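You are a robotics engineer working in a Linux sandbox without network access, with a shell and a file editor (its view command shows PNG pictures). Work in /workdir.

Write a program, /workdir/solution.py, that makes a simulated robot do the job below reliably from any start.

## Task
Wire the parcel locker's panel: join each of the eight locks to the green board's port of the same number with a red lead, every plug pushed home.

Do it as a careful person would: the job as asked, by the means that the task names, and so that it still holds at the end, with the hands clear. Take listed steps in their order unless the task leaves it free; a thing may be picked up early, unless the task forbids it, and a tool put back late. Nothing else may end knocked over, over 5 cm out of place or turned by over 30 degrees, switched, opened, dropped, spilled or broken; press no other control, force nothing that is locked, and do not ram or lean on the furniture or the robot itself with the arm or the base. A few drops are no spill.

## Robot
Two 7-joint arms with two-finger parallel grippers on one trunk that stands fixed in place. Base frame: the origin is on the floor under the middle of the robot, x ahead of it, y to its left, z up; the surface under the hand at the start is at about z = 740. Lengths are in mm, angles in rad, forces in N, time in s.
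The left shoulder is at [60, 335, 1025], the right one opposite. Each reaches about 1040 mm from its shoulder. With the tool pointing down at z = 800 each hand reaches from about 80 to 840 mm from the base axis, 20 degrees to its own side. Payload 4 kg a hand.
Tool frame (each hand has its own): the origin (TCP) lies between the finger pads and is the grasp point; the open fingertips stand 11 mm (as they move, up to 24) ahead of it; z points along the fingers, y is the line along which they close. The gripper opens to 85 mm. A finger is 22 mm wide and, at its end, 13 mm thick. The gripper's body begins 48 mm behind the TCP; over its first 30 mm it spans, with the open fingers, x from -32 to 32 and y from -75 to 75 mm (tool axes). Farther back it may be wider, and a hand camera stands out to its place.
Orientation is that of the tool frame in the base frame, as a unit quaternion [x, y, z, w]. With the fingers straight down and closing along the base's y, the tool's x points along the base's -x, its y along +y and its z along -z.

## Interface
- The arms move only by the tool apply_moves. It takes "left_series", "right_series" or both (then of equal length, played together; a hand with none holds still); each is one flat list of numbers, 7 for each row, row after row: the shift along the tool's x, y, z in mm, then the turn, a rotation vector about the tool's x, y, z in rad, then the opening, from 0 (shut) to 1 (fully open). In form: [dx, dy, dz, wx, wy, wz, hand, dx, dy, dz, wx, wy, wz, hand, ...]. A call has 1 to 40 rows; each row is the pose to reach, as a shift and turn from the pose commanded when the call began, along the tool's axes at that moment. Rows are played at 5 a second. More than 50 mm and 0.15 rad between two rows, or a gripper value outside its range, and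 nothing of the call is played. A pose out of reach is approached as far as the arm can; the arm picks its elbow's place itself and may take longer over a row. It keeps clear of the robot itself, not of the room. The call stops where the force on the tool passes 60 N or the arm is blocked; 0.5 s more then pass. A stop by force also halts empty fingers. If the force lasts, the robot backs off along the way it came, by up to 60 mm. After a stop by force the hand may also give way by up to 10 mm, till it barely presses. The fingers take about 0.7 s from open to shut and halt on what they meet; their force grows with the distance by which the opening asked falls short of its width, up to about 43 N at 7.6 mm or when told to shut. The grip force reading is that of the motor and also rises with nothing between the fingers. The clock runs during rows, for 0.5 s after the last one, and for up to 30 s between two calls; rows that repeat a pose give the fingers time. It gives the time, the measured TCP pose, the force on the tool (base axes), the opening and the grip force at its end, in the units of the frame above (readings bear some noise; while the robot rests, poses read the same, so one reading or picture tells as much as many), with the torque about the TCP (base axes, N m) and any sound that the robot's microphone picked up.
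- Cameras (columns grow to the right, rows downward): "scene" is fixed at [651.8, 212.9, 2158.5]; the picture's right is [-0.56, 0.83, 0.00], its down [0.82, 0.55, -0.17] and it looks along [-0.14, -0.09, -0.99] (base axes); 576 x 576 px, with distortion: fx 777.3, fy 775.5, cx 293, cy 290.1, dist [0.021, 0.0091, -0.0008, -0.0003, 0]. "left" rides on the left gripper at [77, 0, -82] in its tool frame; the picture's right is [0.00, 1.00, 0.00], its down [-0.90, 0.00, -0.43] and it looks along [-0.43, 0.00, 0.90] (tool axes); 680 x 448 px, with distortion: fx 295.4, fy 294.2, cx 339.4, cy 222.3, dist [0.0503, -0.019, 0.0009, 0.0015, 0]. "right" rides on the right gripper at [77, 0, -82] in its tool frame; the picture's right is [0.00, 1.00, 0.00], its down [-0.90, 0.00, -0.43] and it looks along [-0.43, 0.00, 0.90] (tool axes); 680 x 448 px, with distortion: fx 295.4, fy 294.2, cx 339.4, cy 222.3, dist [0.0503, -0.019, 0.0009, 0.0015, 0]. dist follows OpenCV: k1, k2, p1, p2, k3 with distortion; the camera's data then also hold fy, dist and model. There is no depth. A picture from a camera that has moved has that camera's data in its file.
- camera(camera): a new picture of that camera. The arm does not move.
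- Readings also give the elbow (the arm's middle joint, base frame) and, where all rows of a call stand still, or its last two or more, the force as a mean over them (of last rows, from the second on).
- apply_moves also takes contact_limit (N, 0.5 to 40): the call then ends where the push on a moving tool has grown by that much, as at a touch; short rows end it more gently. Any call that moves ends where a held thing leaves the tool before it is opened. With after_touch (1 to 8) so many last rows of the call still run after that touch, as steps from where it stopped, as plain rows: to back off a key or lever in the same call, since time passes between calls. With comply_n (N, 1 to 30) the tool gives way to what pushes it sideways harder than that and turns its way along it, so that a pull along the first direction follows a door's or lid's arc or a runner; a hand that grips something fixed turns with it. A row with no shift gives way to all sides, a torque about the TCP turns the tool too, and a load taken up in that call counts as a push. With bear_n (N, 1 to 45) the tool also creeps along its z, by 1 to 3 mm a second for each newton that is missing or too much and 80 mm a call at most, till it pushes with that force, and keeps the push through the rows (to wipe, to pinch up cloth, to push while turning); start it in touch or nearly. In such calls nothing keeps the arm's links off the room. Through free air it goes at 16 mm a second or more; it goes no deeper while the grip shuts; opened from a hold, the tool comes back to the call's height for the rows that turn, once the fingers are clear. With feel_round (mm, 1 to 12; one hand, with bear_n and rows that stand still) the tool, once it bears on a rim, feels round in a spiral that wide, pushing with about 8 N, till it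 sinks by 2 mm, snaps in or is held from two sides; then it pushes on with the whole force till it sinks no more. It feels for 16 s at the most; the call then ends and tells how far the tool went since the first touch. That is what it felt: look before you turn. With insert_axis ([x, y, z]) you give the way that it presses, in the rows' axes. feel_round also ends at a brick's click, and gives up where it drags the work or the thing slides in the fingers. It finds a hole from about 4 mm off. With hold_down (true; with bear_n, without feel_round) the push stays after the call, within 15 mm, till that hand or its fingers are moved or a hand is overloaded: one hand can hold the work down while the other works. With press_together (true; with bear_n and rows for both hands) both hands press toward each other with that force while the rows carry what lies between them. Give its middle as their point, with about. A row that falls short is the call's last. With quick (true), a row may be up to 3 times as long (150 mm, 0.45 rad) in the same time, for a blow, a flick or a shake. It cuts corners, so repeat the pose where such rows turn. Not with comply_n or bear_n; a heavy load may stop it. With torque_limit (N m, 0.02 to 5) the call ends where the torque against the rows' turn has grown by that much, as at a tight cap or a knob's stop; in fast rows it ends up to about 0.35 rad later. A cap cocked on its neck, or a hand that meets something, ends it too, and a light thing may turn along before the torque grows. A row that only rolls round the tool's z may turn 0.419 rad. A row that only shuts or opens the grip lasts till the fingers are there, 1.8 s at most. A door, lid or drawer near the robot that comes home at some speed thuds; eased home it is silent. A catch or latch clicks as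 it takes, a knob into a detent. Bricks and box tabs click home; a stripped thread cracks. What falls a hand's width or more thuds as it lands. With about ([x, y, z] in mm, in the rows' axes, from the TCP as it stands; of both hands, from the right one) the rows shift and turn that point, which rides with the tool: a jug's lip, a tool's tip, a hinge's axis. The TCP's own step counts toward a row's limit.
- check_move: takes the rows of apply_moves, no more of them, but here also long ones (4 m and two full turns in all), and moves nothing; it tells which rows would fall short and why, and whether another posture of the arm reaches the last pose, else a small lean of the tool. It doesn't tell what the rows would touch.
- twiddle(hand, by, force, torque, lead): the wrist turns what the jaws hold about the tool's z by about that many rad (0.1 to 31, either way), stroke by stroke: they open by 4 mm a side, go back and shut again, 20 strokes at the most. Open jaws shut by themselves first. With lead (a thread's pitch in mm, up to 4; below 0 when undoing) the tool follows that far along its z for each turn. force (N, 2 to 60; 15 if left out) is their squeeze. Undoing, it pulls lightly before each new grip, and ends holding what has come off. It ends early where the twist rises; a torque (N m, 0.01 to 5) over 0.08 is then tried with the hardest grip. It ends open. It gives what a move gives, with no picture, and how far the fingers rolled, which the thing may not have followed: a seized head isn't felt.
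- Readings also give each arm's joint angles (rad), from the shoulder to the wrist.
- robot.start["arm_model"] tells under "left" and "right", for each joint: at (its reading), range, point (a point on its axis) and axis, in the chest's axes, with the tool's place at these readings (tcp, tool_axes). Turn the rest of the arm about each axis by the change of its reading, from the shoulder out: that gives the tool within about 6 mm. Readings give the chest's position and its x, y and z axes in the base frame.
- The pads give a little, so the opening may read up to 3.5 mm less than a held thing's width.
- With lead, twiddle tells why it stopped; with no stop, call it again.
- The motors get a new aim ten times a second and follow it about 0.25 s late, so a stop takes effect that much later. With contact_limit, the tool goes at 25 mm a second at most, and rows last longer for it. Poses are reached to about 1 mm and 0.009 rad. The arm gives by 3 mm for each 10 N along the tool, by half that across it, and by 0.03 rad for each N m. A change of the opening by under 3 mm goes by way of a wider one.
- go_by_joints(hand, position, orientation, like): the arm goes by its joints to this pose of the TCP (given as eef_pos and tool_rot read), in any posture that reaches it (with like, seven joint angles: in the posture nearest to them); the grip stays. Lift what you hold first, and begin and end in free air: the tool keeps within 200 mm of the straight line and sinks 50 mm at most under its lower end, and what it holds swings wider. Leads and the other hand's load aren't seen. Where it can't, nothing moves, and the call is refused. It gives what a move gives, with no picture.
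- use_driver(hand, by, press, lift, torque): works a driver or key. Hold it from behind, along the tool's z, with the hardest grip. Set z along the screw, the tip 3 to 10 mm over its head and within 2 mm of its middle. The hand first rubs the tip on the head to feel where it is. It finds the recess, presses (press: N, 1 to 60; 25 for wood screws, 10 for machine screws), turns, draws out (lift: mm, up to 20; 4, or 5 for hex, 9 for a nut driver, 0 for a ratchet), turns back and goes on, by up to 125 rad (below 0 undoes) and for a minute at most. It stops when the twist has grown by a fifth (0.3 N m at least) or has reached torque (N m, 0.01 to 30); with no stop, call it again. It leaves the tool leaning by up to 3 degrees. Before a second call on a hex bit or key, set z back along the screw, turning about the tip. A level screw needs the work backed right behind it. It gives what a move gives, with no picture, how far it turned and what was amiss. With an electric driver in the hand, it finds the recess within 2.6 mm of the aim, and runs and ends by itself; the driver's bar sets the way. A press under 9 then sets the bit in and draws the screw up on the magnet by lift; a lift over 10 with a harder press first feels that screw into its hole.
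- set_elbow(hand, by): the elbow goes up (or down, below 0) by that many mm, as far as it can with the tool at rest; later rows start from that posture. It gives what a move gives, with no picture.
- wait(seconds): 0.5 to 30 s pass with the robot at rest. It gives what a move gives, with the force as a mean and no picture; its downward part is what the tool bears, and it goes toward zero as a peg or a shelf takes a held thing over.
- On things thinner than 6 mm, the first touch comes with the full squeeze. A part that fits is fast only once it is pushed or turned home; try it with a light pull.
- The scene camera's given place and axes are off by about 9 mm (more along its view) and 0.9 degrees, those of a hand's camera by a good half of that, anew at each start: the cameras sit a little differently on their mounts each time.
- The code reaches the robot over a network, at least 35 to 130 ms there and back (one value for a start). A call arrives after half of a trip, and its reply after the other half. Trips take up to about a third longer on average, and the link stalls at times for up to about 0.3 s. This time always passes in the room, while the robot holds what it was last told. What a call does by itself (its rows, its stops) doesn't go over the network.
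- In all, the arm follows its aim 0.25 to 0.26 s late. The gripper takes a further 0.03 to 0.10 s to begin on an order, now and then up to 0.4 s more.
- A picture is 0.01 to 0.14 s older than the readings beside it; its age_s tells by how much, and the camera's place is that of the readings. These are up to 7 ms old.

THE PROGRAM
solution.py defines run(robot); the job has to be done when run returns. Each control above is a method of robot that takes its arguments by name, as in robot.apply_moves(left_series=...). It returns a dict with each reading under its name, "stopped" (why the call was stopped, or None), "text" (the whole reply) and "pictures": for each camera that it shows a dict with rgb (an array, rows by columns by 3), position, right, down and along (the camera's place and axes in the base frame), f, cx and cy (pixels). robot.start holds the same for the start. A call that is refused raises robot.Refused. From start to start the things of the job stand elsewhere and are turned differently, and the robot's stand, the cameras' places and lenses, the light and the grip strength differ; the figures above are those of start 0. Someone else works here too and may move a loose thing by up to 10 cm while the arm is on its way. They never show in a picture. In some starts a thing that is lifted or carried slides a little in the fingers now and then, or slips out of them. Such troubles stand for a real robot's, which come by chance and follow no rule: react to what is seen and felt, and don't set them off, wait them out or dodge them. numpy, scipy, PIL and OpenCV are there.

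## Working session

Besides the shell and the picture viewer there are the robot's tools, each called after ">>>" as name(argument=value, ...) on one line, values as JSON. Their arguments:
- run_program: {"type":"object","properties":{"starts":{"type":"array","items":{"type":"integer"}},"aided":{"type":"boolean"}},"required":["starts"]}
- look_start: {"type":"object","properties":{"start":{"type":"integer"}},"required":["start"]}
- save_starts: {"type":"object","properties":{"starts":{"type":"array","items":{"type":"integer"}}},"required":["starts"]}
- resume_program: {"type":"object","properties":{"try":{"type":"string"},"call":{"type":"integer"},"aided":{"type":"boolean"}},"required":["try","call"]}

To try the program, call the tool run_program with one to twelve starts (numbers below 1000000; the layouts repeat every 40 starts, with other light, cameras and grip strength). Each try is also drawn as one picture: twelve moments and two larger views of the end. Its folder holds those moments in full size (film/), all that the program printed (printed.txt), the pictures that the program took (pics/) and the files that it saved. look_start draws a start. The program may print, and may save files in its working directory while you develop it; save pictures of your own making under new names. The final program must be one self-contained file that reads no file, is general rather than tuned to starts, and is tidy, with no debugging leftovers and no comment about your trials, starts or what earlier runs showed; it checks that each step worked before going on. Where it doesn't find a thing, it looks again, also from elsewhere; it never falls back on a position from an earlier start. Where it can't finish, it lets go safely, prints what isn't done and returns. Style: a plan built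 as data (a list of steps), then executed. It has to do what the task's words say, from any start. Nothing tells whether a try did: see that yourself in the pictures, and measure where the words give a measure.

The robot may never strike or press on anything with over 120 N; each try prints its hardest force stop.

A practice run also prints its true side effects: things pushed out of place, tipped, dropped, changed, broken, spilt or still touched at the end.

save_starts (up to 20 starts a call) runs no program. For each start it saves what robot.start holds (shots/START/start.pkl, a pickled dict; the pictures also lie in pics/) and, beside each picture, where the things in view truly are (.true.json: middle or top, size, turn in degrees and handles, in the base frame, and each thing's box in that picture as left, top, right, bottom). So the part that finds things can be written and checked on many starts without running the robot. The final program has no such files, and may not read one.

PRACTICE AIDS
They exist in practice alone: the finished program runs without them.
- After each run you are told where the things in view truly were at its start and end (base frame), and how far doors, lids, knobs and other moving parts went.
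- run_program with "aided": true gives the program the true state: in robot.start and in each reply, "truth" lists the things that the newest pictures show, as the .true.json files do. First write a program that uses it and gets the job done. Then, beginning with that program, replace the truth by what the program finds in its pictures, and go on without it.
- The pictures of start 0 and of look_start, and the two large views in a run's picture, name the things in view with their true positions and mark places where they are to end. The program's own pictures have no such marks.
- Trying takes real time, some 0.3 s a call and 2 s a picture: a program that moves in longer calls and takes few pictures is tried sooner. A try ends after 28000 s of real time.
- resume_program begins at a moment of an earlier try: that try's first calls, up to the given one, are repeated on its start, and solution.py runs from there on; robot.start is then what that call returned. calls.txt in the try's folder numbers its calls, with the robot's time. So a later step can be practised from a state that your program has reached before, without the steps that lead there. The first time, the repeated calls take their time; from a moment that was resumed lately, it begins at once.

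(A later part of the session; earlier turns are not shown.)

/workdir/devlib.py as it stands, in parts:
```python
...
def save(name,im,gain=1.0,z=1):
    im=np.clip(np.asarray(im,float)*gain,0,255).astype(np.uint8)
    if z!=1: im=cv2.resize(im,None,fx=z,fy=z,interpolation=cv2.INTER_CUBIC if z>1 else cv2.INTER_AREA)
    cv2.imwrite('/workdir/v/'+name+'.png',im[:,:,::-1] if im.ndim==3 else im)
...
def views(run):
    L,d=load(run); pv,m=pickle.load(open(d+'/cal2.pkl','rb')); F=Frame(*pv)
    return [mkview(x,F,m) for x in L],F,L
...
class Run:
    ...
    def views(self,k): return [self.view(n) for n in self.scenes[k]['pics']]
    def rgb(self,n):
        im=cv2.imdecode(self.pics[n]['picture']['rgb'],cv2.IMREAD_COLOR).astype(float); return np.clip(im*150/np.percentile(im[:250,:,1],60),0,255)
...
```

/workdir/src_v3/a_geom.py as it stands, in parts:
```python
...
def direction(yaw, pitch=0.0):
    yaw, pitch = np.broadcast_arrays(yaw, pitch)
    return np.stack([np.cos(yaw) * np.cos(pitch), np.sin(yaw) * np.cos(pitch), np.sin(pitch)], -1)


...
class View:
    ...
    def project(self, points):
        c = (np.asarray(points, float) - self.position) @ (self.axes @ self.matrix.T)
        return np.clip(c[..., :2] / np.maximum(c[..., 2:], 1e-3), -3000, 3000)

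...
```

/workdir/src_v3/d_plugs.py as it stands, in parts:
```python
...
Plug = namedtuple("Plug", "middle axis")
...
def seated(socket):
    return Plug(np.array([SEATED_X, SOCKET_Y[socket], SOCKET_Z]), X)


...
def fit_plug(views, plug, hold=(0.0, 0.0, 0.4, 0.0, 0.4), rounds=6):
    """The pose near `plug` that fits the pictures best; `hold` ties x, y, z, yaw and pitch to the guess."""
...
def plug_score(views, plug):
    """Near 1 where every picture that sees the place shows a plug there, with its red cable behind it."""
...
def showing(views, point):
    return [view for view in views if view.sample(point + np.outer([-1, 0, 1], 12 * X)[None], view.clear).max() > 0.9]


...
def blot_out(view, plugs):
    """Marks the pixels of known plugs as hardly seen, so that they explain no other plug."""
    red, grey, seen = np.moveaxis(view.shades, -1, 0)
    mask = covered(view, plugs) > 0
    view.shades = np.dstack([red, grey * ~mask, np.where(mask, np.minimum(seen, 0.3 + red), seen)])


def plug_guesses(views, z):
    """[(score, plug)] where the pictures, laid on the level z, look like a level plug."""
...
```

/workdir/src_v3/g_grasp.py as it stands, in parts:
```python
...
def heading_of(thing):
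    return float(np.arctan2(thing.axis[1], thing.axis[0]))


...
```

View /workdir/runs/013_start18/film.png

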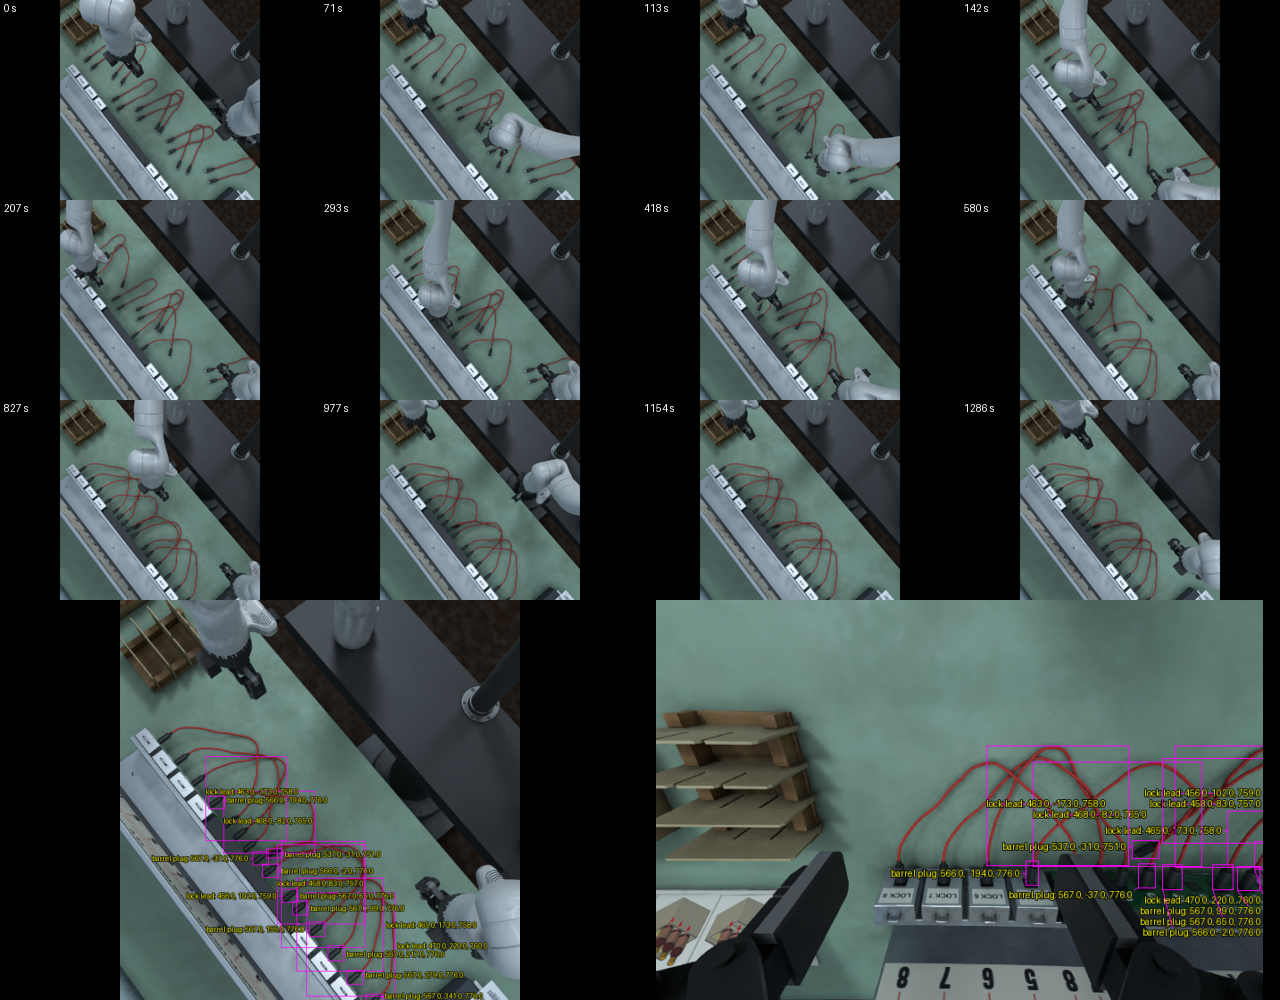

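```bash
cd /workdir && ls runs/013_start18 | head -20; grep -E "^(SCENE|TAKE|INSERT|DRAW|TROUBLE|LAY)" runs/013_start18/dev.txt | sed -n '28,75p' | cut -c1-260; cat show.py showg.py | head -60
```

```text
calls.txt
dev.txt
film
film.png
log.pkl
pics
printed.txt
solution.py
SCENE 9 c254 pics 96..103 ends 16 dt 6  11(-101,-67,7|-14)-14(-81,-30,6|-13) 12/60 ; 9(-60,-399,6|-0)-10(-62,-352,6|1) 11/60 ; 8(-182,141,7|41)-13(-115,49,7|22) 10/60 ; L6-15(-36,-125,6|25) 11/33 ; P7-L7 13/33 ; P4-L4 14/60 ; P2-L2 14/21 ; P1-12(-123,360,5|74)
TAKE c254 12  [-122.9  360.4    5.2] hd 74 pt -3 cost 0.5 risk 0.0 l yaw 74 tilt 10 sh -5.0 side 0 open 25 
INSERT ('lock', 1) [-5.3 -0.  22. ] [-98.5   0.   17.3]
SCENE 10 c280 pics 106..113 ends 16 dt 5  13(-102,-68,7|-13)-14(-82,-30,7|-13) 13/60 ; 10(-62,-351,6|0)-11(-60,-399,6|-1) 9/60 ; 9(-182,141,7|41)-12(-115,49,7|22) 11/60 ; L6-15(-37,-125,6|25) 12/34 ; P7-L7 13/34 ; P4-L4 17/60 ; P2-L2 13/60 ; P1-L1 12/60
TAKE c280 9 CABLE [-217.   110.6    4.6] hd 41 pt 1 cost 0.1 risk 0.0 l yaw 41 tilt 6 sh 0.0 side 0 open 16 
DRAW [-68.2 -58.7   0. ] [-249.8   82.4    6. ]
SCENE 11 c300 pics 114..121 ends 16 dt 6  12(-124,49,7|20)-14(-254,119,6|66) 11/60 ; 10(-61,-352,6|1)-11(-60,-399,6|-0) 10/60 ; 9(-100,-68,7|-11)-13(-82,-30,7|-13) 13/60 ; L6-15(-37,-125,6|25) 10/32 ; P7-L7 13/32 ; P4-L4 15/37 ; P2-L2 13/37 ; P1-L1 14/60
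TAKE c300 9  [-99.9 -68.2   7.2] hd -11 pt -1 cost 0.1 risk 0.0 r yaw -11 tilt 10 sh -5.0 side 0 open 25 
INSERT ('lock', 5) [-6.1 -0.  22.2] [-98.4   0.   18.1]
SCENE 12 c326 pics 124..131 ends 16 dt 7  12(-253,113,6|84)-13(-129,36,7|59) 10/60 ; 10(-62,-352,6|0)-11(-60,-399,6|-1) 11/60 ; L6-14(-37,-125,6|24) 12/33 ; L5-15(-56,-16,7|2) 11/60 ; P7-L7 13/33 ; P4-L4 14/38 ; P2-L2 14/38 ; P1-L1 14/60
TAKE c326 15  [-55.6 -15.6   6.7] hd 2 pt -2 cost 0.1 risk 0.0 r yaw 2 tilt 10 sh -5.0 side 0 open 25 
INSERT ('port', 5) [-6.4 -0.  22.4] [-98.3  -0.   18.1]
SCENE 13 c352 pics 134..141 ends 16 dt 5  13(-253,111,6|88)-15(-104,47,6|64) 8/60 ; 11(-61,-352,6|0)-12(-59,-399,6|-0) 9/60 ; L6-14(-37,-125,6|25) 12/32 ; P7-L7 13/32 ; P5-L5 16/60 ; P4-L4 13/39 ; P2-L2 14/39 ; P1-L1 13/60
TAKE c352 14  [ -36.6 -125.2    6. ] hd 25 pt -3 cost 0.5 risk 0.3 r yaw 25 tilt 10 sh -5.0 side 0 open 25 
TROUBLE c360 the plug is held too high to be put in
LAY_DOWN
SCENE 14 c376 pics 144..151 ends 16 dt 4  12(-62,-352,6|1)-13(-60,-399,5|-0) 9/60 ; 11(-252,110,6|92)-15(-105,46,7|63) 9/60 ; L6-14(-53,-135,7|21) 12/30 ; P7-L7 13/30 ; P5-L5 16/60 ; P4-L4 12/40 ; P2-L2 14/40 ; P1-L1 12/60
TAKE c376 14  [ -53.  -135.5    6.6] hd 21 pt -2 cost 0.2 risk 0.0 r yaw 21 tilt 10 sh -5.0 side 0 open 25 
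INSERT ('port', 6) [-5.1  0.  22. ] [-98.5  -0.   17.5]
SCENE 15 c402 pics 154..161 ends 16 dt 5  14(-103,48,6|62)-15(-252,109,6|93) 8/60 ; 12(-62,-351,6|0)-13(-60,-399,6|-0) 11/60 ; P7-L7 13/19 ; P6-L6 15/19 ; P5-L5 14/44 ; P4-L4 14/60 ; P2-L2 13/60 ; P1-L1 13/60
TAKE c402 12  [ -61.7 -351.5    6.4] hd 0 pt -4 cost 0.3 risk 0.0 r yaw 0 tilt 6 sh -5.0 side 0 open 25 
INSERT ('port', 8) [-5.3  0.  21.1] [-99.3   0.   11.8]
SCENE 16 c428 pics 164..171 ends 16 dt 4  14(-103,48,6|62)-15(-252,109,6|93) 10/60 ; P8-13(-66,-377,6|-57) 12/57 ; P7-L7 13/18 ; P6-L6 16/18 ; P5-L5 14/57 ; P4-L4 12/40 ; P2-L2 14/40 ; P1-L1 13/60
TAKE c428 13  [ -65.6 -377.4    5.8] hd -57 pt -5 cost 0.3 risk 0.0 r yaw -57 tilt 10 sh -5.0 side 0 open 25 
INSERT ('lock', 8) [-5.2 -0.  22.2] [-98.5   0.   17.5]
SCENE 17 c454 pics 174..181 ends 16 dt 4  14(-103,48,7|61)-15(-252,109,6|93) 9/60 ; P8-L8 12/41 ; P7-L7 13/18 ; P6-L6 16/18 ; P5-L5 15/41 ; P4-L4 15/40 ; P2-L2 15/40 ; P1-L1 13/60
TAKE c454 15  [-252.   108.9    5.8] hd 93 pt 0 cost 1.1 risk 0.0 l yaw 81 tilt 10 sh -5.0 side 0 open 25 
INSERT ('lock', 3) [-5.5 -0.  21.8] [-98.6  -0.   16.4]
SCENE 18 c480 pics 184..191 ends 15 dt 11  P8-L8 13/33 ; P7-L7 14/19 ; P6-L6 13/19 ; P5-L5 17/15 ; P4-L4 16/8 ; P2-L2 15/31 ; P1-L1 15/38
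SCENE 19 c492 pics 192..191 ends 16 dt 14  L3-15(-49,-9,11|-2) 12/8 ; P8-L8 11/60 ; P7-L7 13/19 ; P6-L6 14/19 ; P5-L5 14/59 ; P4-L4 16/8 ; P2-L2 14/32 ; P1-L1 16/60
TAKE c492 15  [-48.7  -9.4  10.7] hd -2 pt -11 cost 9.0 risk 8.3 l yaw 10 tilt -1 sh -5.0 side 0 open 25 [-48. -24.]
TROUBLE c494 the plug is not where it was seen
SCENE 20 c508 pics 201..208 ends 15 dt 10  P8-L8 14/53 ; P7-L7 14/21 ; P6-L6 15/21 ; P5-L5 15/13 ; P4-L4 16/4 ; P2-L2 14/31 ; P1-L1 15/36
SCENE 21 c520 pics 209..208 ends 16 dt 11  L3-15(-49,-9,11|-2) 12/8 ; P8-L8 13/60 ; P7-L7 13/19 ; P6-L6 15/19 ; P5-L5 15/26 ; P4-L4 17/8 ; P2-L2 15/35 ; P1-L1 14/60
TAKE c520 15 CABLE [-147.7   19.8    8.8] hd -60 pt 4 cost 0.2 risk 0.0 l yaw -60 tilt 6 sh 0.0 side 0 open 16 
DRAW [17.3 30.5  0. ] [-71.9  -8.    6. ]
SCENE 22 c540 pics 217..224 ends 16 dt 4  L3-15(-371,27,11|-78) 60/10 ; P8-L8 13/54 ; P7-L7 13/18 ; P6-L6 14/18 ; P5-L5 16/13 ; P4-L4 14/10 ; P2-L2 13/23 ; P1-L1 12/55
TAKE c540 15  [-370.7   27.1   10.8] hd -78 pt 0 cost 2.4 risk 0.0 r yaw -66 tilt 6 sh -5.0 side 0 open 25 
TROUBLE c542 the plug is not where it was seen
SCENE 23 c556 pics 226..233 ends 15 dt 7  P8-L8 13/38 ; P7-L7 15/18 ; P6-L6 15/18 ; P5-L5 17/15 ; P4-L4 15/10 ; P2-L2 15/20 ; P1-L1 14/43
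SCENE 24 c568 pics 234..233 ends 15 dt 7  P8-L8 14/41 ; P7-L7 15/21 ; P6-L6 14/21 ; P5-L5 19/17 ; P4-L4 14/11 ; P2-L2 15/21 ; P1-L1 14/53
SCENE 25 c580 pics 242..241 ends 16 dt 6  L3-15(-412,333,6|74) 60/6 ; P8-L8 14/38 ; P7-L7 14/21 ; P6-L6 14/21 ; P5-L5 17/12 ; P4-L4 16/6 ; P2-L2 15/18 ; P1-L1 15/48
TAKE c580 15  [-412.2  332.6    5.8] hd 74 pt -0 cost 15.7 risk 0.0 r yaw 74 tilt 10 sh -5.0 side 0 open 25 
TROUBLE c581 the hand did not get over the lead (out of reach)
SCENE 26 c595 pics 250..257 ends 15 dt 6  P8-L8 14/53 ; P7-L7 13/18 ; P6-L6 15/18 ; P5-L5 17/15 ; P4-L4 12/11 ; P2-L2 14/22 ; P1-L1 13/54
SCENE 27 c607 pics 258..257 ends 16 dt 6  L3-15(-359,41,48|-82) 60/7 ; P8-L8 12/36 ; P7-L7 13/18 ; P6-L6 15/18 ; P5-L5 17/10 ; P4-L4 14/7 ; P2-L2 15/17 ; P1-L1 13/49
TAKE c607 15  [-359.4   40.5   47.6] hd -82 pt -0 cost 0.8 risk 0.0 l yaw -82 tilt 6 sh -5.0 side 0 open 25 
TROUBLE c609 the plug is not where it was seen
import sys
exec(open('/workdir/devlib.py').read())
R=Run(sys.argv[1]); ks=[int(k) for k in sys.argv[2].split(',')]
Y_=tuple(float(a) for a in sys.argv[3].split(',')) if len(sys.argv)>3 else (-460,460)
res=float(sys.argv[4]) if len(sys.argv)>4 else 1.0
ims=[]
for k in ks:
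    im=R.draw(k,(-320,10),Y_,res); cv2.putText(im,str(k),(5,im.shape[0]-8),0,0.7,(255,255,0),2); ims.append(im)
save('a',grid(ims,max(1,int(1900//ims[0].shape[1]))))
import sys
exec(open('/workdir/devlib.py').read())
R=Run(sys.argv[1]); ks=[int(k) for k in sys.argv[2].split(',')]
Y_=tuple(float(a) for a in sys.argv[3].split(',')); res=float(sys.argv[4]); X_=(-290,10)
ims=[]
for k in ks:
    im=R.draw(k,X_,Y_,res,z=float(sys.argv[5]) if len(sys.argv)>5 else 4); cv2.putText(im,str(k),(5,im.shape[0]-8),0,0.7,(255,255,0),2)
    px=lambda p:np.stack([(Y_[1]-np.asarray(p)[...,1])/res,(X_[1]-np.asarray(p)[...,0])/res],-1)
    for x in R.L:
        if x['kind']=='take' and x['scene']==k:
            g=Grasp(*x['grasp']); draw_grasp(im,px,g._replace(spot=Spot(*g.spot)))
    ims.append(im)
save('a',grid(ims,max(1,int(1900//ims[0].shape[1]))))
```

```bash
cd /workdir && cat devlib.py && python3 showg.py 013_start18 15,17,18,19,21,22 -180,280 0.75
```

```text
import pickle,time,glob,sys,json,os
for f in sorted(glob.glob('/workdir/src/*.py')): exec(compile(open(f).read(),f,'exec'))
np.set_printoptions(precision=2,suppress=True,linewidth=200)
def save(name,im,gain=1.0,z=1):
    im=np.clip(np.asarray(im,float)*gain,0,255).astype(np.uint8)
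    if z!=1: im=cv2.resize(im,None,fx=z,fy=z,interpolation=cv2.INTER_CUBIC if z>1 else cv2.INTER_AREA)
    cv2.imwrite('/workdir/v/'+name+'.png',im[:,:,::-1] if im.ndim==3 else im)
def grid(ims,n):
    ims=list(ims); ims+= [np.zeros_like(ims[0])]*(-len(ims)%n)
    return np.vstack([np.hstack(ims[i:i+n]) for i in range(0,len(ims),n)])
def load(run):
    d=glob.glob(f'/workdir/runs/{run}')[0]
    L=[]; f=open(d+'/log.pkl','rb')
    try:
        while True:
            x=pickle.load(f); L+= x if isinstance(x,list) else [x]
    except EOFError: pass
    return L,d
def mkview(x,F,m):
    h=x['hand']; r=x['reply']
    v=View(x['picture'],m[h],F)
    v.tool=F.local(r[h+'_eef_pos'],Rotation.from_quat(r[h+'_tool_rot']).as_matrix()); v.hand=h
    v.hide_fingers(*v.tool,r[h+'_opening']); return v
def views(run):
    L,d=load(run); pv,m=pickle.load(open(d+'/cal2.pkl','rb')); F=Frame(*pv)
    return [mkview(x,F,m) for x in L],F,L
def top(V,z=4,res=0.8,X_=(-400,10),Y_=(-500,500)):
    xs=np.arange(X_[1],X_[0],-res); ys=np.arange(Y_[1],Y_[0],-res)
    acc=np.zeros((len(xs),len(ys),3)); best=np.zeros((len(xs),len(ys)))
    for v in V:
        im=v.level(v.rgb,xs,ys,z); w=v.level(v.clear,xs,ys,z)
        d2=(xs[:,None]-v.position[0])**2+(ys[None]-v.position[1])**2+v.position[2]**2
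        w=(w>0.99)/d2; m=w>best; acc[m]=im[m]*140/np.median(v.rgb[...,1][v.clear>0]); best=np.maximum(best,w)
    px=lambda p:np.stack([(Y_[1]-np.asarray(p)[...,1])/res,(X_[1]-np.asarray(p)[...,0])/res],-1)
    return np.ascontiguousarray(np.clip(acc,0,255).astype(np.uint8)),px
def ip(p): return tuple(int(round(a)) for a in p)
def truth(start,F):
    out=[]
    for f in glob.glob(f'/workdir/shots/{start}/pics/*.true.json'):
        for t in json.load(open(f))['things']:
            if t['name']=='barrel plug':
                c=F.local(t['centre'],np.eye(3))[0]
                if all(np.linalg.norm(c-o[0])>1 for o in out): out.append((c,t['yaw']+90,t['tilt']))
    return out
COL=[(255,255,0),(0,255,255),(0,0,255),(255,0,255),(255,255,255),(0,255,0),(0,0,0),(255,140,0)]
class Run:
    def __init__(self,run):
        L,self.dir=load(run); self.L=L
        self.pics={x['n']:x for x in L if x['kind']=='pic'}; self.scenes=[x for x in L if x['kind']=='scene']
    def view(self,n,shades=True):
        x=self.pics[n]; p=dict(x['picture']); p['rgb']=cv2.imdecode(p['rgb'],cv2.IMREAD_COLOR)
        v=mkview(dict(x,picture=p),Frame(*x['frame']),{x['hand']:x['mount']}); v.n=n; v.opening=x['reply'][x['hand']+'_opening']
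        return add_shades(v) if shades else v
    def views(self,k): return [self.view(n) for n in self.scenes[k]['pics']]
    def rgb(self,n):
        im=cv2.imdecode(self.pics[n]['picture']['rgb'],cv2.IMREAD_COLOR).astype(float); return np.clip(im*150/np.percentile(im[:250,:,1],60),0,255)
    def draw(self,k,X_=(-300,10),Y_=(-460,460),res=0.8,S=None,z=4):
        s=self.scenes[k]; im,px=top(self.views(k),z,res,X_,Y_)
        ends=s['ends'] if S is None else [(e.plug,e.socket) for e in S.ends]; leads=s['leads'] if S is None else S.leads
        for j,l in enumerate(leads):
            if l[1] is not None: cv2.polylines(im,[(px(l[1])*8).astype(np.int32)],False,COL[j%8],1,cv2.LINE_AA,3)
        for i,(p,so) in enumerate(ends):
            cv2.arrowedLine(im,ip(px(p[0]+TAIL*p[1])),ip(px(p[0]+TIP*p[1])),(255,255,0) if so is None else (255,255,255),1)
            if so is None: cv2.putText(im,str(i),ip(px(p[0])+[8,0]),0,0.4,(255,255,255),1)
        return im
class FA(Arms):
    def __init__(self,F): self.frame=F
def gdesc(G):
    p=G.spot
    return ' '.join(map(str,['CABLE' if p.radius<3 else '',p.middle.round(),'cost %.1f risk %.1f %s yaw %.0f tilt %.0f sh %.1f side %.0f open %.0f'%(G.cost,G.risk,G.hand[0],np.degrees(G.yaw),np.degrees(G.tilt),G.shift,G.side,G.opening),G.entry[:2]]))
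def draw_grasp(im,px,G,col=(0,255,255)):
    a,l=direction(G.yaw),direction(G.yaw+np.pi/2); c=G.spot.middle+G.shift*G.spot.axis+G.side*l
    for s in (-1,1):
        q=np.array([c+a*u+l*s*v for u,v in ((-11,G.opening/2),(11,G.opening/2),(11,G.opening/2+13),(-11,G.opening/2+13))])
        cv2.polylines(im,[px(q).round().astype(np.int32)],True,col,1)
    if G.entry.any():
        q=np.array([c+G.entry+a*u+l*v for u,v in ((-11,-13),(11,-13),(11,13),(-11,13))]); cv2.polylines(im,[px(q).round().astype(np.int32)],True,(0,0,255),1)
```

View /workdir/v/a.png

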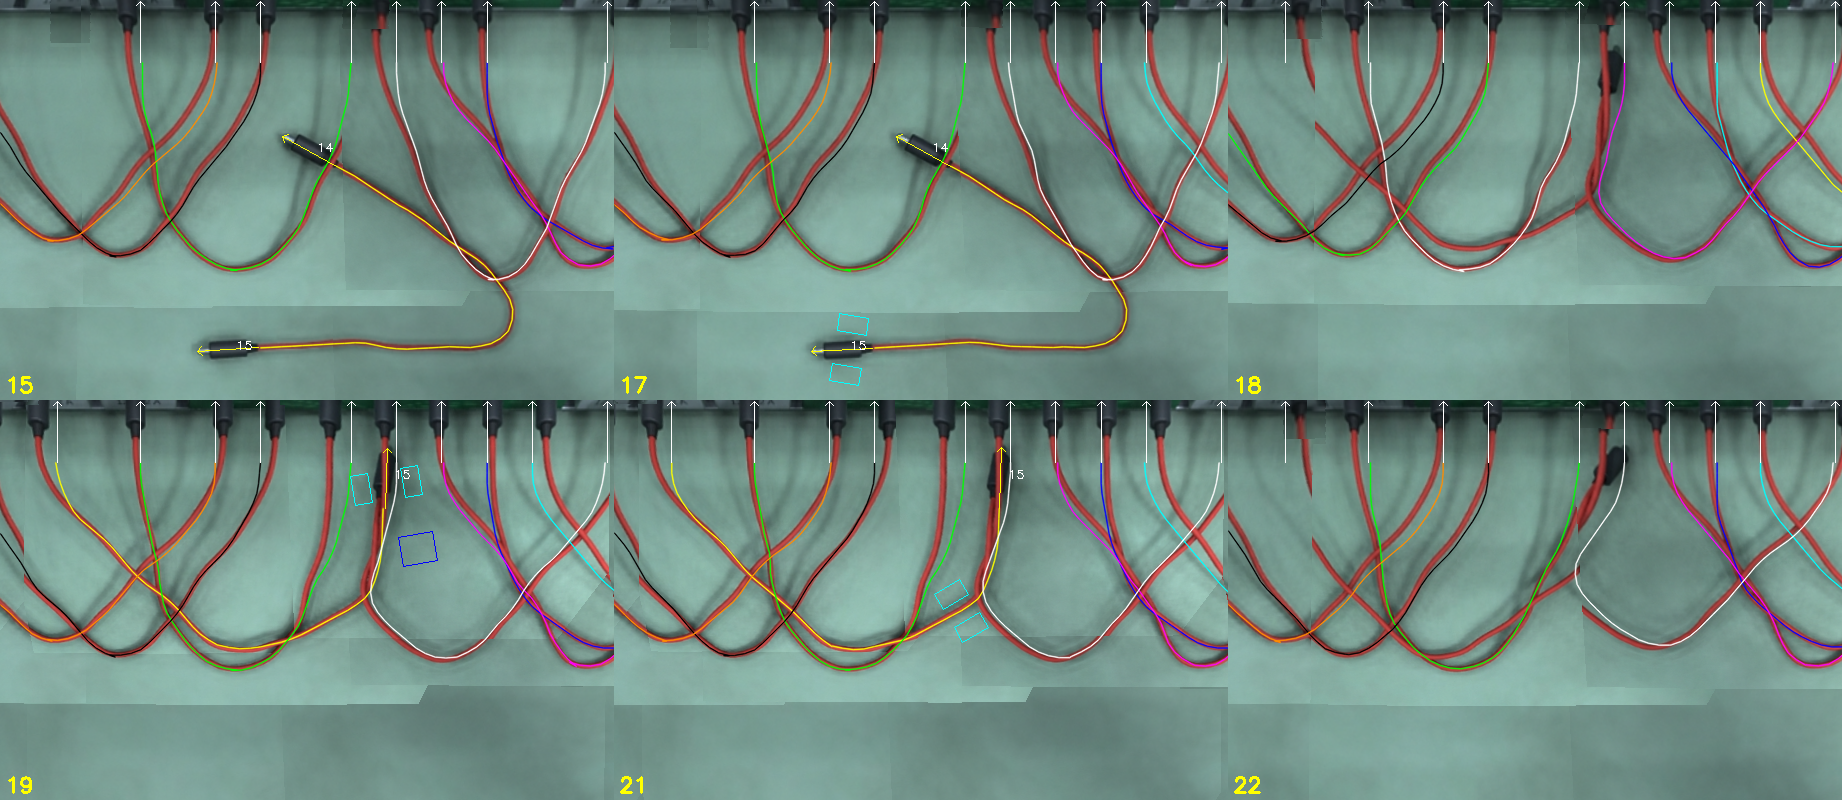

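```bash
cd /workdir && grep -E "^(SCENE|TAKE|INSERT|DRAW|TROUBLE|LAY|PRESS)" runs/013_start14/dev.txt | sed -n '22,90p' | cut -c1-270; python3 showg.py 013_start14 8,9,10,12,13,14 -280,200 0.8
```

```text
SCENE 7 c209 pics 78..85 ends 16 dt 4  13(-80,51,7|-31)-15(-80,24,9|-19) 12/23 ; 12(-56,157,7|4)-14(-54,110,7|2) 13/23 ; 10(-56,322,7|12)-11(-47,276,7|12) 13/60 ; 7(-182,305,7|-14)-8(-172,351,6|-13) 9/60 ; P8-L8 15/60 ; P7-L7 16/60 ; P6-9(-108,-101,7|-50) 13/60 ; P3-L3 
TAKE c209 9  [-107.8 -100.8    6.8] hd -50 pt -1 cost 1.3 risk 0.7 r yaw -50 tilt 6 sh -7.5 side 0 open 25 [-6. 18.]
INSERT ('lock', 6) [-8.7  0.  20.4] [-99.4  -0.   10.8]
SCENE 8 c236 pics 88..95 ends 16 dt 8  14(-21,47,11|-13)-15(-55,33,12|51) 19/42 ; 12(-56,157,6|5)-13(-54,110,7|2) 15/57 ; 10(-56,323,6|12)-11(-46,276,6|11) 16/55 ; 8(-172,352,6|-13)-9(-182,305,6|-14) 11/60 ; P8-L8 16/56 ; P7-L7 15/53 ; P6-L6 60/13 ; P3-L3 60/13
TAKE c236 13  [-54.  110.4   6.8] hd 2 pt -2 cost 2.2 risk 0.0 r yaw 2 tilt 10 sh -5.0 side 0 open 25 
INSERT ('lock', 5) [-6.8 -0.  21.3] [-98.3  -0.   18.1]
SCENE 9 c262 pics 98..105 ends 16 dt 8  14(-48,62,10|57)-15(-62,33,15|61) 20/29 ; 11(-56,322,7|12)-13(-47,276,7|11) 14/53 ; 9(-182,305,7|-14)-10(-172,351,6|-13) 7/60 ; L5-12(-22,95,7|39) 15/33 ; P8-L8 15/52 ; P7-L7 17/49 ; P6-L3 60/18 ; P3-L6 31/18
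TAKE c262 12  [-22.   94.7   7.4] hd 39 pt -4 cost 8.5 risk 5.0 l yaw 15 tilt 15 sh -2.5 side 0 open 36 
INSERT ('port', 5) [-2.7  0.  24.5] [-96.3   0.   27. ]
TROUBLE c276 the plug did not snap home
LAY_DOWN
SCENE 10 c292 pics 108..115 ends 16 dt 7  14(-54,58,10|43)-15(-60,33,12|53) 16/53 ; 11(-56,322,6|12)-12(-46,276,7|11) 15/56 ; 9(-182,305,7|-14)-10(-172,351,6|-13) 8/60 ; L5-13(-132,41,9|49) 13/30 ; P8-L8 15/56 ; P7-L7 16/30 ; P6-L3 60/13 ; P3-L6 60/13
TAKE c292 13  [-132.    41.5    9.4] hd 49 pt 1 cost 0.5 risk 0.0 l yaw 49 tilt 11 sh -5.0 side 0 open 25 
INSERT ('port', 5) [-5.2  0.  21. ] [-98.5  -0.   17.4]
SCENE 11 c318 pics 118..125 ends 16 dt 6  14(-54,58,9|44)-15(-59,34,11|57) 17/14 ; 12(-56,323,6|12)-13(-47,276,7|12) 15/52 ; 10(-182,305,6|-14)-11(-172,352,6|-13) 8/60 ; P8-L8 14/54 ; P7-L7 16/48 ; P6-L6 60/25 ; P5-L5 15/14 ; P3-L3 24/25
TAKE c318 11  [-172.2  351.5    6. ] hd -13 pt -0 cost 0.8 risk 0.0 l yaw -13 tilt 6 sh -5.0 side 0 open 25 
INSERT ('lock', 1) [-3.9 -0.  19.9] [-99.3   0.   12. ]
SCENE 12 c344 pics 128..135 ends 16 dt 6  14(-54,57,10|44)-15(-59,36,11|60) 16/12 ; 12(-56,322,6|12)-13(-47,276,7|12) 16/55 ; L1-11(-179,301,6|-16) 12/60 ; P8-L8 16/56 ; P7-L7 16/52 ; P6-L6 60/13 ; P5-L5 14/12 ; P3-L3 60/13
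TAKE c344 14 CABLE [-122.1   -7.2   11.5] hd 34 pt 0 cost 0.6 risk 0.4 r yaw 34 tilt 6 sh 0.0 side 0 open 12 
DRAW [-119.7   -7.9    0. ] [-149.7   -0.4    6. ]
SCENE 13 c364 pics 136..143 ends 16 dt 7  13(-56,323,6|12)-14(-47,276,6|11) 18/56 ; 11(-177,68,6|73)-15(-65,26,16|60) 16/34 ; L1-12(-179,301,6|-16) 12/60 ; P8-L8 17/55 ; P7-L7 16/52 ; P6-L6 60/39 ; P5-L5 14/34 ; P3-L3 25/39
TAKE c364 14  [-46.6 276.2   6.4] hd 11 pt -2 cost 0.1 risk 0.0 l yaw 11 tilt 10 sh -5.0 side 0 open 25 
INSERT ('port', 2) [-4.   0.  20.8] [-98.3  -0.   18.6]
SCENE 14 c390 pics 146..153 ends 15 dt 11  L1-13(-180,302,7|-15) 11/56 ; P8-L8 15/52 ; P7-L7 16/46 ; P6-L6 60/7 ; P5-L5 16/25 ; P3-L3 23/43 ; P2-14(-58,315,6|44) 15/49
TAKE c390 14  [-58.4 315.3   6.4] hd 44 pt -3 cost 0.3 risk 0.0 l yaw 44 tilt 10 sh -5.0 side 0 open 25 
INSERT ('lock', 2) [-5.2  0.  21.4] [-98.4  -0.   17.9]
SCENE 15 c416 pics 156..163 ends 16 dt 8  13(-177,69,7|72)-15(-65,26,16|61) 16/25 ; L1-14(-180,302,7|-15) 11/60 ; P8-L8 16/56 ; P7-L7 16/52 ; P6-L6 60/25 ; P5-L5 16/30 ; P3-L3 21/47 ; P2-L2 13/60
TAKE c416 14  [-180.1  302.     6.6] hd -15 pt 1 cost 1.3 risk 0.0 l yaw -15 tilt 6 sh -5.0 side 0 open 25 
INSERT ('port', 1) [-4.3 -0.  19.9] [-99.4   0.   11.3]
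SCENE 16 c442 pics 166..173 ends 15 dt 10  P8-L8 15/52 ; P7-L7 17/41 ; P6-L6 60/7 ; P5-L5 15/20 ; P3-L3 23/43 ; P2-L2 17/49 ; P1-L1 16/51
TAKE c442 2  [-14.  51.  36.] hd 0 pt 0 cost 10.1 risk 9.5 l yaw 0 tilt 10 sh -2.5 side 0 open 21 
PRESS ('port', 3)
SCENE 17 c463 pics 174..181 ends 15 dt 10  P8-L8 17/50 ; P7-L7 18/42 ; P6-L6 60/3 ; P5-L5 18/17 ; P3-L3 25/42 ; P2-L2 15/52 ; P1-L1 15/52
SCENE 18 c475 pics 182..181 ends 16 dt 5  14(-177,68,7|73)-15(-61,28,13|56) 17/28 ; P8-L8 16/56 ; P7-L7 17/52 ; P6-L6 60/29 ; P5-L5 17/28 ; P3-L3 24/46 ; P2-L2 17/57 ; P1-L1 16/58
TAKE c475 14  [-177.1   68.1    7.1] hd 73 pt -1 cost 0.5 risk 0.0 l yaw 73 tilt 10 sh -5.0 side 0 open 25 
INSERT ('lock', 4) [-5.   0.  20.6] [-98.5  -0.   17.2]
SCENE 19 c501 pics 192..199 ends 16 dt 6  L4-15(-376,-46,24|-87) 60/7 ; P8-L8 15/52 ; P7-L7 18/48 ; P6-L6 60/7 ; P5-L5 16/26 ; P3-L3 25/40 ; P2-L2 18/48 ; P1-L1 17/25
TAKE c501 15  [-375.8  -45.8   23.7] hd -87 pt -1 cost 1.2 risk 0.0 l yaw -87 tilt 5 sh -5.0 side 0 open 25 
TROUBLE c503 the plug is not where it was seen
SCENE 20 c517 pics 201..208 ends 16 dt 6  L4-15(-40,-57,15|-37) 21/29 ; P8-L8 16/55 ; P7-L7 17/51 ; P6-L6 60/40 ; P5-L5 20/29 ; P3-L3 25/48 ; P2-L2 17/54 ; P1-L1 18/53
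TAKE c517 15 CABLE [-172.3   49.4    3. ] hd -47 pt 9 cost 12.1 risk 12.0 l yaw -47 tilt 6 sh 0.0 side 0 open 16 
DRAW [10.5 33.4  0. ] [-62.1 -41.7   6. ]
SCENE 21 c537 pics 209..216 ends 16 dt 4  L4-15(-65,-57,11|-56) 15/27 ; P8-L8 15/56 ; P7-L7 17/51 ; P6-L6 60/7 ; P5-L5 15/53 ; P3-L3 24/7 ; P2-L2 16/57 ; P1-L1 15/27
TAKE c537 15 CABLE [-174.5   74.3    3.7] hd -41 pt 8 cost 0.1 risk 0.0 l yaw -41 tilt 6 sh 0.0 side 0 open 16 
DRAW [-11.4  33.1   0. ] [-83.2 -29.    6. ]
SCENE 22 c557 pics 217..224 ends 16 dt 3  L4-15(-71,-33,15|-54) 18/35 ; P8-L8 14/58 ; P7-L7 17/51 ; P6-L6 60/16 ; P5-L5 15/53 ; P3-L3 22/16 ; P2-L2 14/60 ; P1-L1 15/35
TAKE c557 15 CABLE [-187.8   93.6    3.7] hd -46 pt -3 cost 0.1 risk 0.0 l yaw -46 tilt 6 sh 0.0 side 0 open 16 
DRAW [-8.2 34.   0. ] [-92.6  -8.5   6. ]
SCENE 23 c577 pics 225..232 ends 16 dt 3  L4-15(-105,-19,9|-65) 14/51 ; P8-L8 14/57 ; P7-L7 16/52 ; P6-L6 60/39 ; P5-L5 15/53 ; P3-L3 22/39 ; P2-L2 17/57 ; P1-L1 15/51
TAKE c577 15  [-105.3  -19.1    8.7] hd -65 pt -2 cost 4.8 risk 3.0 l yaw -77 tilt 4 sh -7.5 side 2 open 36 [-42.  -6.]
TROUBLE c586 the plug is held too high to be put in
LAY_DOWN
SCENE 24 c602 pics 235..242 ends 16 dt 3  L4-15(-167,-5,6|-77) 12/60 ; P8-L8 15/56 ; P7-L7 16/52 ; P6-L6 60/41 ; P5-L5 17/51 ; P3-L3 32/41 ; P2-L2 16/58 ; P1-L1 16/58
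TAKE c602 15  [-167.4   -5.4    6.3] hd -77 pt -1 cost 0.5 risk 0.0 l yaw -77 tilt 10 sh -5.0 side 0 open 25 
INSERT ('port', 4) [-6.2 -0.  20.7] [-98.5  -0.   17.1]
SCENE 25 c628 pics 245..252 ends 16 dt 4  P8-L8 16/56 ; P7-L7 18/50 ; P6-L6 60/38 ; P5-L5 17/51 ; P4-L4 16/32 ; P3-L3 35/38 ; P2-L2 16/58 ; P1-L1 15/32
```

View /workdir/v/a.png

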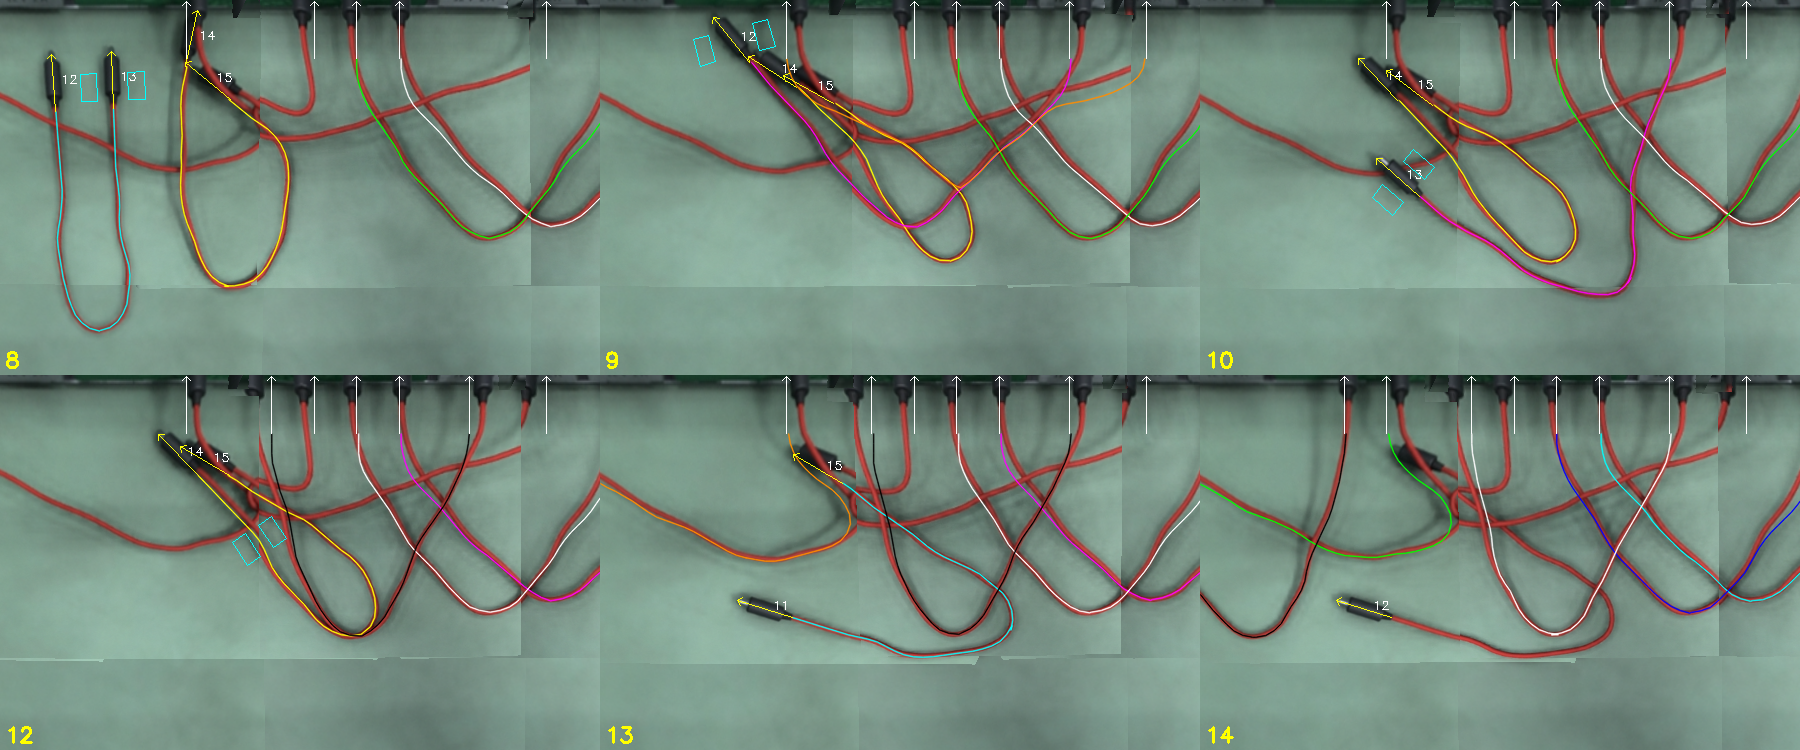

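```bash
cd /workdir && sed -n '/^TAKE c209/,/^SCENE 8/p;/^TAKE c262/,/^SCENE 10/p' runs/013_start14/dev.txt | cut -c1-200
```

```text
TAKE c209 9  [-107.8 -100.8    6.8] hd -50 pt -1 cost 1.3 risk 0.7 r yaw -50 tilt 6 sh -7.5 side 0 open 25 [-6. 18.]
  pic 86 right
  c212 t=360.5 r [-119.6  -75.8   48.3] e [ 0.8 -0.1 -0.7] r [ 2 -6 -2] F [1.  0.4 0.7] o 2.3 0.0 
  c213 t=362.3 r [-114.7  -92.6   40.8] e [-0.3  1.1 -0.2] r [ 2 -6  1] F [0.7 0.1 0.4] o 25.6 0.0 
  c214 t=364.1 r [-114.8  -93.    25. ] e [0. 0. 0.] r [0 0 0] F [-1.3  0.1  1.2] o 25.6 0.1 stopped in row 6 (right hand): the force on the tool changed q [ 0.4  0.9 -0.3  1.6 -2.6 -0.8 -1.9]
  c215 t=365.5 r [-114.9  -93.1   25.4] e [-0.1 -0.1  0.4] r [0 0 0] F [-0.6  0.5  1.8] o 12.8 37.3 
  c216 t=367.3 r [-119.9  -74.6   30.5] e [ 0.9  0.4 -0.5] r [0 0 0] F [0.3 0.1 0.3] o 12.8 37.6 
  c217 t=368.4 r [-120.1  -76.6   81.5] e [ 0.7 -1.6  0.1] r [3 1 0] F [ 0.3 -0.5 -0.3] o 12.8 37.5 
  pic 87 right
INSERT ('lock', 6) [-8.7  0.  20.4] [-99.4  -0.   10.8]
  c219 t=371.1 r [ -39.3 -236.6   54.4] e [-0.9  0.4 -1. ] r [ 2 -2 -5] F [ 0.5  1.  -0.4] o 12.8 37.6 
  c220 t=371.9 r [ -38.  -236.9   55. ] e [-0.6  0.3 -1.3] r [ 0 -4 -5] F [-0.3  1.3 -0.8] o 12.8 38.1 
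  c221 t=375.2 r [ -23.6 -237.1   54.6] e [0. 0. 0.] r [0 0 0] F [-1.2  0.2 -1.3] o 12.8 37.4 stopped in row 14 (right hand): the force on the tool change q [-0.1  0.9 -0.6  1.5 -2.4 -0.9 -0.8]
   >> ['heard: snap']
  c222 t=376.0 r [ -23.8 -237.4   54.4] e [ 0.3 -0.3 -0.2] r [ 4 -2  5] F [ 0.1  0.5 -2.7] o 12.8 37.9 
  c223 t=377.3 r [ -23.5 -237.    55.7] e [0.6 0.1 1.1] r [-2 -8  5] F [ 0.2  0.2 -0.2] o 22.6 0.1 
  c224 t=380.9 r [ -24.9 -236.8  127.1] e [-0.8  0.3  2.1] r [-2 -8  5] F [-1.2 -0.   0.2] o 22.6 0.1 
SCENE 8 c236 pics 88..95 ends 16 dt 8  14(-21,47,11|-13)-15(-55,33,12|51) 19/42 ; 12(-56,157,6|5)-13(-54,110,7|2) 15/57 ; 10(-56,323,6|12)-11(-46,276,6|11) 16/55 ; 8(-172,352,6|-13)-9(-182,305,6|-14) 
TAKE c262 12  [-22.   94.7   7.4] hd 39 pt -4 cost 8.5 risk 5.0 l yaw 15 tilt 15 sh -2.5 side 0 open 36 
  pic 106 left
  c265 t=447.2 l [-30.9  92.2  56.3] e [ 0.4 -0.5  4.1] r [ -5 -12   2] F [-0.1  0.4  0.7] o 0.7 0.0 
  c266 t=449.7 l [-30.   91.9  47.4] e [ 1.3 -0.8  3.2] r [ -5 -10   4] F [-0.5  0.5  1. ] o 36.1 0.0 
  c267 t=452.0 l [-29.5  90.6  25.1] e [0. 0. 0.] r [0 0 0] F [ 0.6 -0.9  0.3] o 36.1 0.5 stopped in row 7 (left hand): the force on the tool changed  q [ 0.2  0.9 -0.5  1.6 -2.2 -0.7 -1.5]
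  c268 t=453.6 l [-29.1  84.4  29. ] e [ 0.4 -6.2  3.9] r [-5 -5 -5] F [ 1.9 -8.4  4.9] o 14.4 37.0 
  c269 t=454.9 l [-60.6  91.8  85.5] e [-0.6  1.3  0.6] r [0 0 0] F [-0.2 -1.1 -0.1] o 12.8 37.7 
  pic 107 left
INSERT ('port', 5) [-2.7  0.  24.5] [-96.3   0.   27. ]
  c271 t=457.4 l [-36.7 -15.4  57.9] e [-0.   1.6 -1. ] r [-3 -4 -4] F [-0.   0.8 -0.3] o 12.8 37.8 
  c272 t=458.2 l [-35.9 -17.   59.6] e [-0.2  1.3 -0.1] r [-5 -4 -4] F [ 0.1  0.1 -1.1] o 12.8 38.0 
  c273 t=460.6 l [-30.4 -17.3  59.4] e [0. 0. 0.] r [0 0 0] F [-1.4  0.5  0.2] o 12.8 37.9 stopped in row 9 (left hand): the force on the tool changed  q [ 0.3  0.9 -0.6  1.4 -2.3 -0.9 -1.2]
  c274 t=461.4 l [-34.7 -18.3  61. ] e [1.  0.  1.3] r [-1 -9 -3] F [-0.1  0.1 -0.1] o 12.8 38.0 
  c275 t=466.2 l [-21.1 -18.   62. ] e [0. 0. 0.] r [0 0 0] F [ 0.8 -1.  -1.5] o 12.8 37.7 stopped in row 1 (left hand): it sank and bears again, or is q [ 0.3  1.  -0.6  1.3 -2.3 -1.  -1.1]
   >> ['the left tool went since the first touch: [9.0, 0.9, 1.8]']
  c276 t=467.5 l [-53.6 -18.7  61.5] e [-0.9 -0.4  1.8] r [-1  1 -5] F [-0.   0.5 -0.5] o 12.8 37.8 
TROUBLE c276 the plug did not snap home
LAY_DOWN
  c277 t=469.9 l [-142.6   41.7   48.4] e [ 0.1  0.  -0.5] r [-3  3 -4] F [-0.3 -0.2 -0.3] o 12.8 38.0 
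  c278 t=471.7 l [-143.3   41.8   32.2] e [0. 0. 0.] r [0 0 0] F [-0.2 -0.   1.1] o 12.8 37.4 stopped in row 5 (left hand): the force on the tool changed  q [ 0.3  0.8 -0.5  1.9 -2.1 -0.5 -1.6]
  c279 t=473.1 l [-143.3   42.6   31.6] e [-0.   0.8 -0.6] r [0 0 0] F [-0.1  1.  -0.3] o 22.6 0.6 
  c280 t=477.4 l [-142.4   41.8  125.5] e [0.9 0.  0.5] r [ 0 -2  0] F [-0.7 -1.   0.1] o 22.6 0.0 
SCENE 10 c292 pics 108..115 ends 16 dt 7  14(-54,58,10|43)-15(-60,33,12|53) 16/53 ; 11(-56,322,6|12)-12(-46,276,7|11) 15/56 ; 9(-182,305,7|-14)-10(-172,351,6|-13) 8/60 ; L5-13(-132,41,9|49) 13/30 ; P8
```

```bash
cd /workdir && cat > t16.py <<'EOF'
exec(open('/workdir/devlib.py').read())
rows=[]
for run,k,g in [('013_start18',18,Plug(np.array([-49.,-9,11]),direction(-0.03,-0.19))),('013_start18',22,Plug(np.array([-44.,-11,11]),direction(-0.37,-0.19))),('013_start14',14,Plug(np.array([-65.,26,16]),direction(1.05,0))),('013_start14',19,Plug(np.array([-40.,-57,15]),direction(-0.65,0)))]:
    R=Run(run); V=R.views(k); filled=R.scenes[k]['filled']
    for v in V: blot_out(v,[seated(s) for s in filled])
    near=showing(V,g.middle); p=fit_plug(near,g)
    print(run,k,'score guess',plug_score(near,g),'fit',p.middle,np.degrees(heading_of(p)),np.degrees(np.arcsin(p.axis[2])),plug_score(near,p),[round(float(plug_score([v],p)),2) for v in near])
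    for z in (6,11,17):
        gs=plug_guesses(V,z); print('  z',z,len(gs),[(round(float(s),2),q.middle[:2],round(np.degrees(heading_of(q)))) for s,q in gs if np.linalg.norm((q.middle-g.middle)[:2])<20])
    a=[];b=[]
    for v in near[:6]:
        c=v.project(p.middle); M=np.array([[3,0,120-3*c[0]],[0,3,120-3*c[1]]],np.float32)
        a.append(cv2.warpAffine(v.rgb*150/np.percentile(v.rgb[...,1],70),M,(240,240),flags=cv2.INTER_CUBIC)); b.append(cv2.warpAffine(v.shades*[255,255,80],M,(240,240)))
    rows.append(np.hstack((a+[a[0]*0]*6)[:4]+(b+[a[0]*0]*6)[:4]))
save('a',np.vstack(rows))
EOF
python3 t16.py
```

```text
013_start18 18 score guess 0.4765626825014519 fit [-49.04  -8.67  10.93] -1.0730036047215021 -13.201901318610131 0.47508445953278955 [0.43, 0.33, 0.42, 0.47, 0.4]
  z 6 5 []
  z 11 5 [(0.45, array([-56.,  -8.]), -10), (0.44, array([-48., -10.]), -10)]
  z 17 8 [(0.46, array([-54., -12.]), -10), (0.43, array([-56.,  -4.]), 10)]
013_start18 22 score guess 0.2721669780800142 fit [-44.96  -9.73  12.28] -17.222212772449346 -20.749285977754518 0.4168389788781415 [0.42, 0.45, 0.13, 0.34, 0.36, 0.36]
  z 6 5 []
  z 11 5 []
  z 17 6 []
013_start14 14 score guess 0.4027954225954823 fit [-64.57  26.36  15.99] 61.47710463160188 -4.365824609658289 0.43882771753621663 [0.3, 0.32, 0.32, 0.47, 0.52]
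  z 6 20 []
  z 11 16 [(0.46, array([-62.,  26.]), 50), (0.44, array([-58.,  34.]), 60)]
  z 17 19 [(0.5, array([-66.,  24.]), 60), (0.47, array([-64.,  32.]), 70), (0.43, array([-70.,  16.]), 60)]
013_start14 19 score guess 0.39277203784368686 fit [-40.68 -56.1   14.51] -37.783557260138075 -3.817766076052957 0.4357771777106035 [0.3, 0.36, 0.41, 0.26, 0.51, 0.47]
  z 6 4 []
  z 11 7 [(0.47, array([-38., -54.]), -40)]
  z 17 8 [(0.55, array([-40., -58.]), -40), (0.46, array([-46., -52.]), -40)]
```

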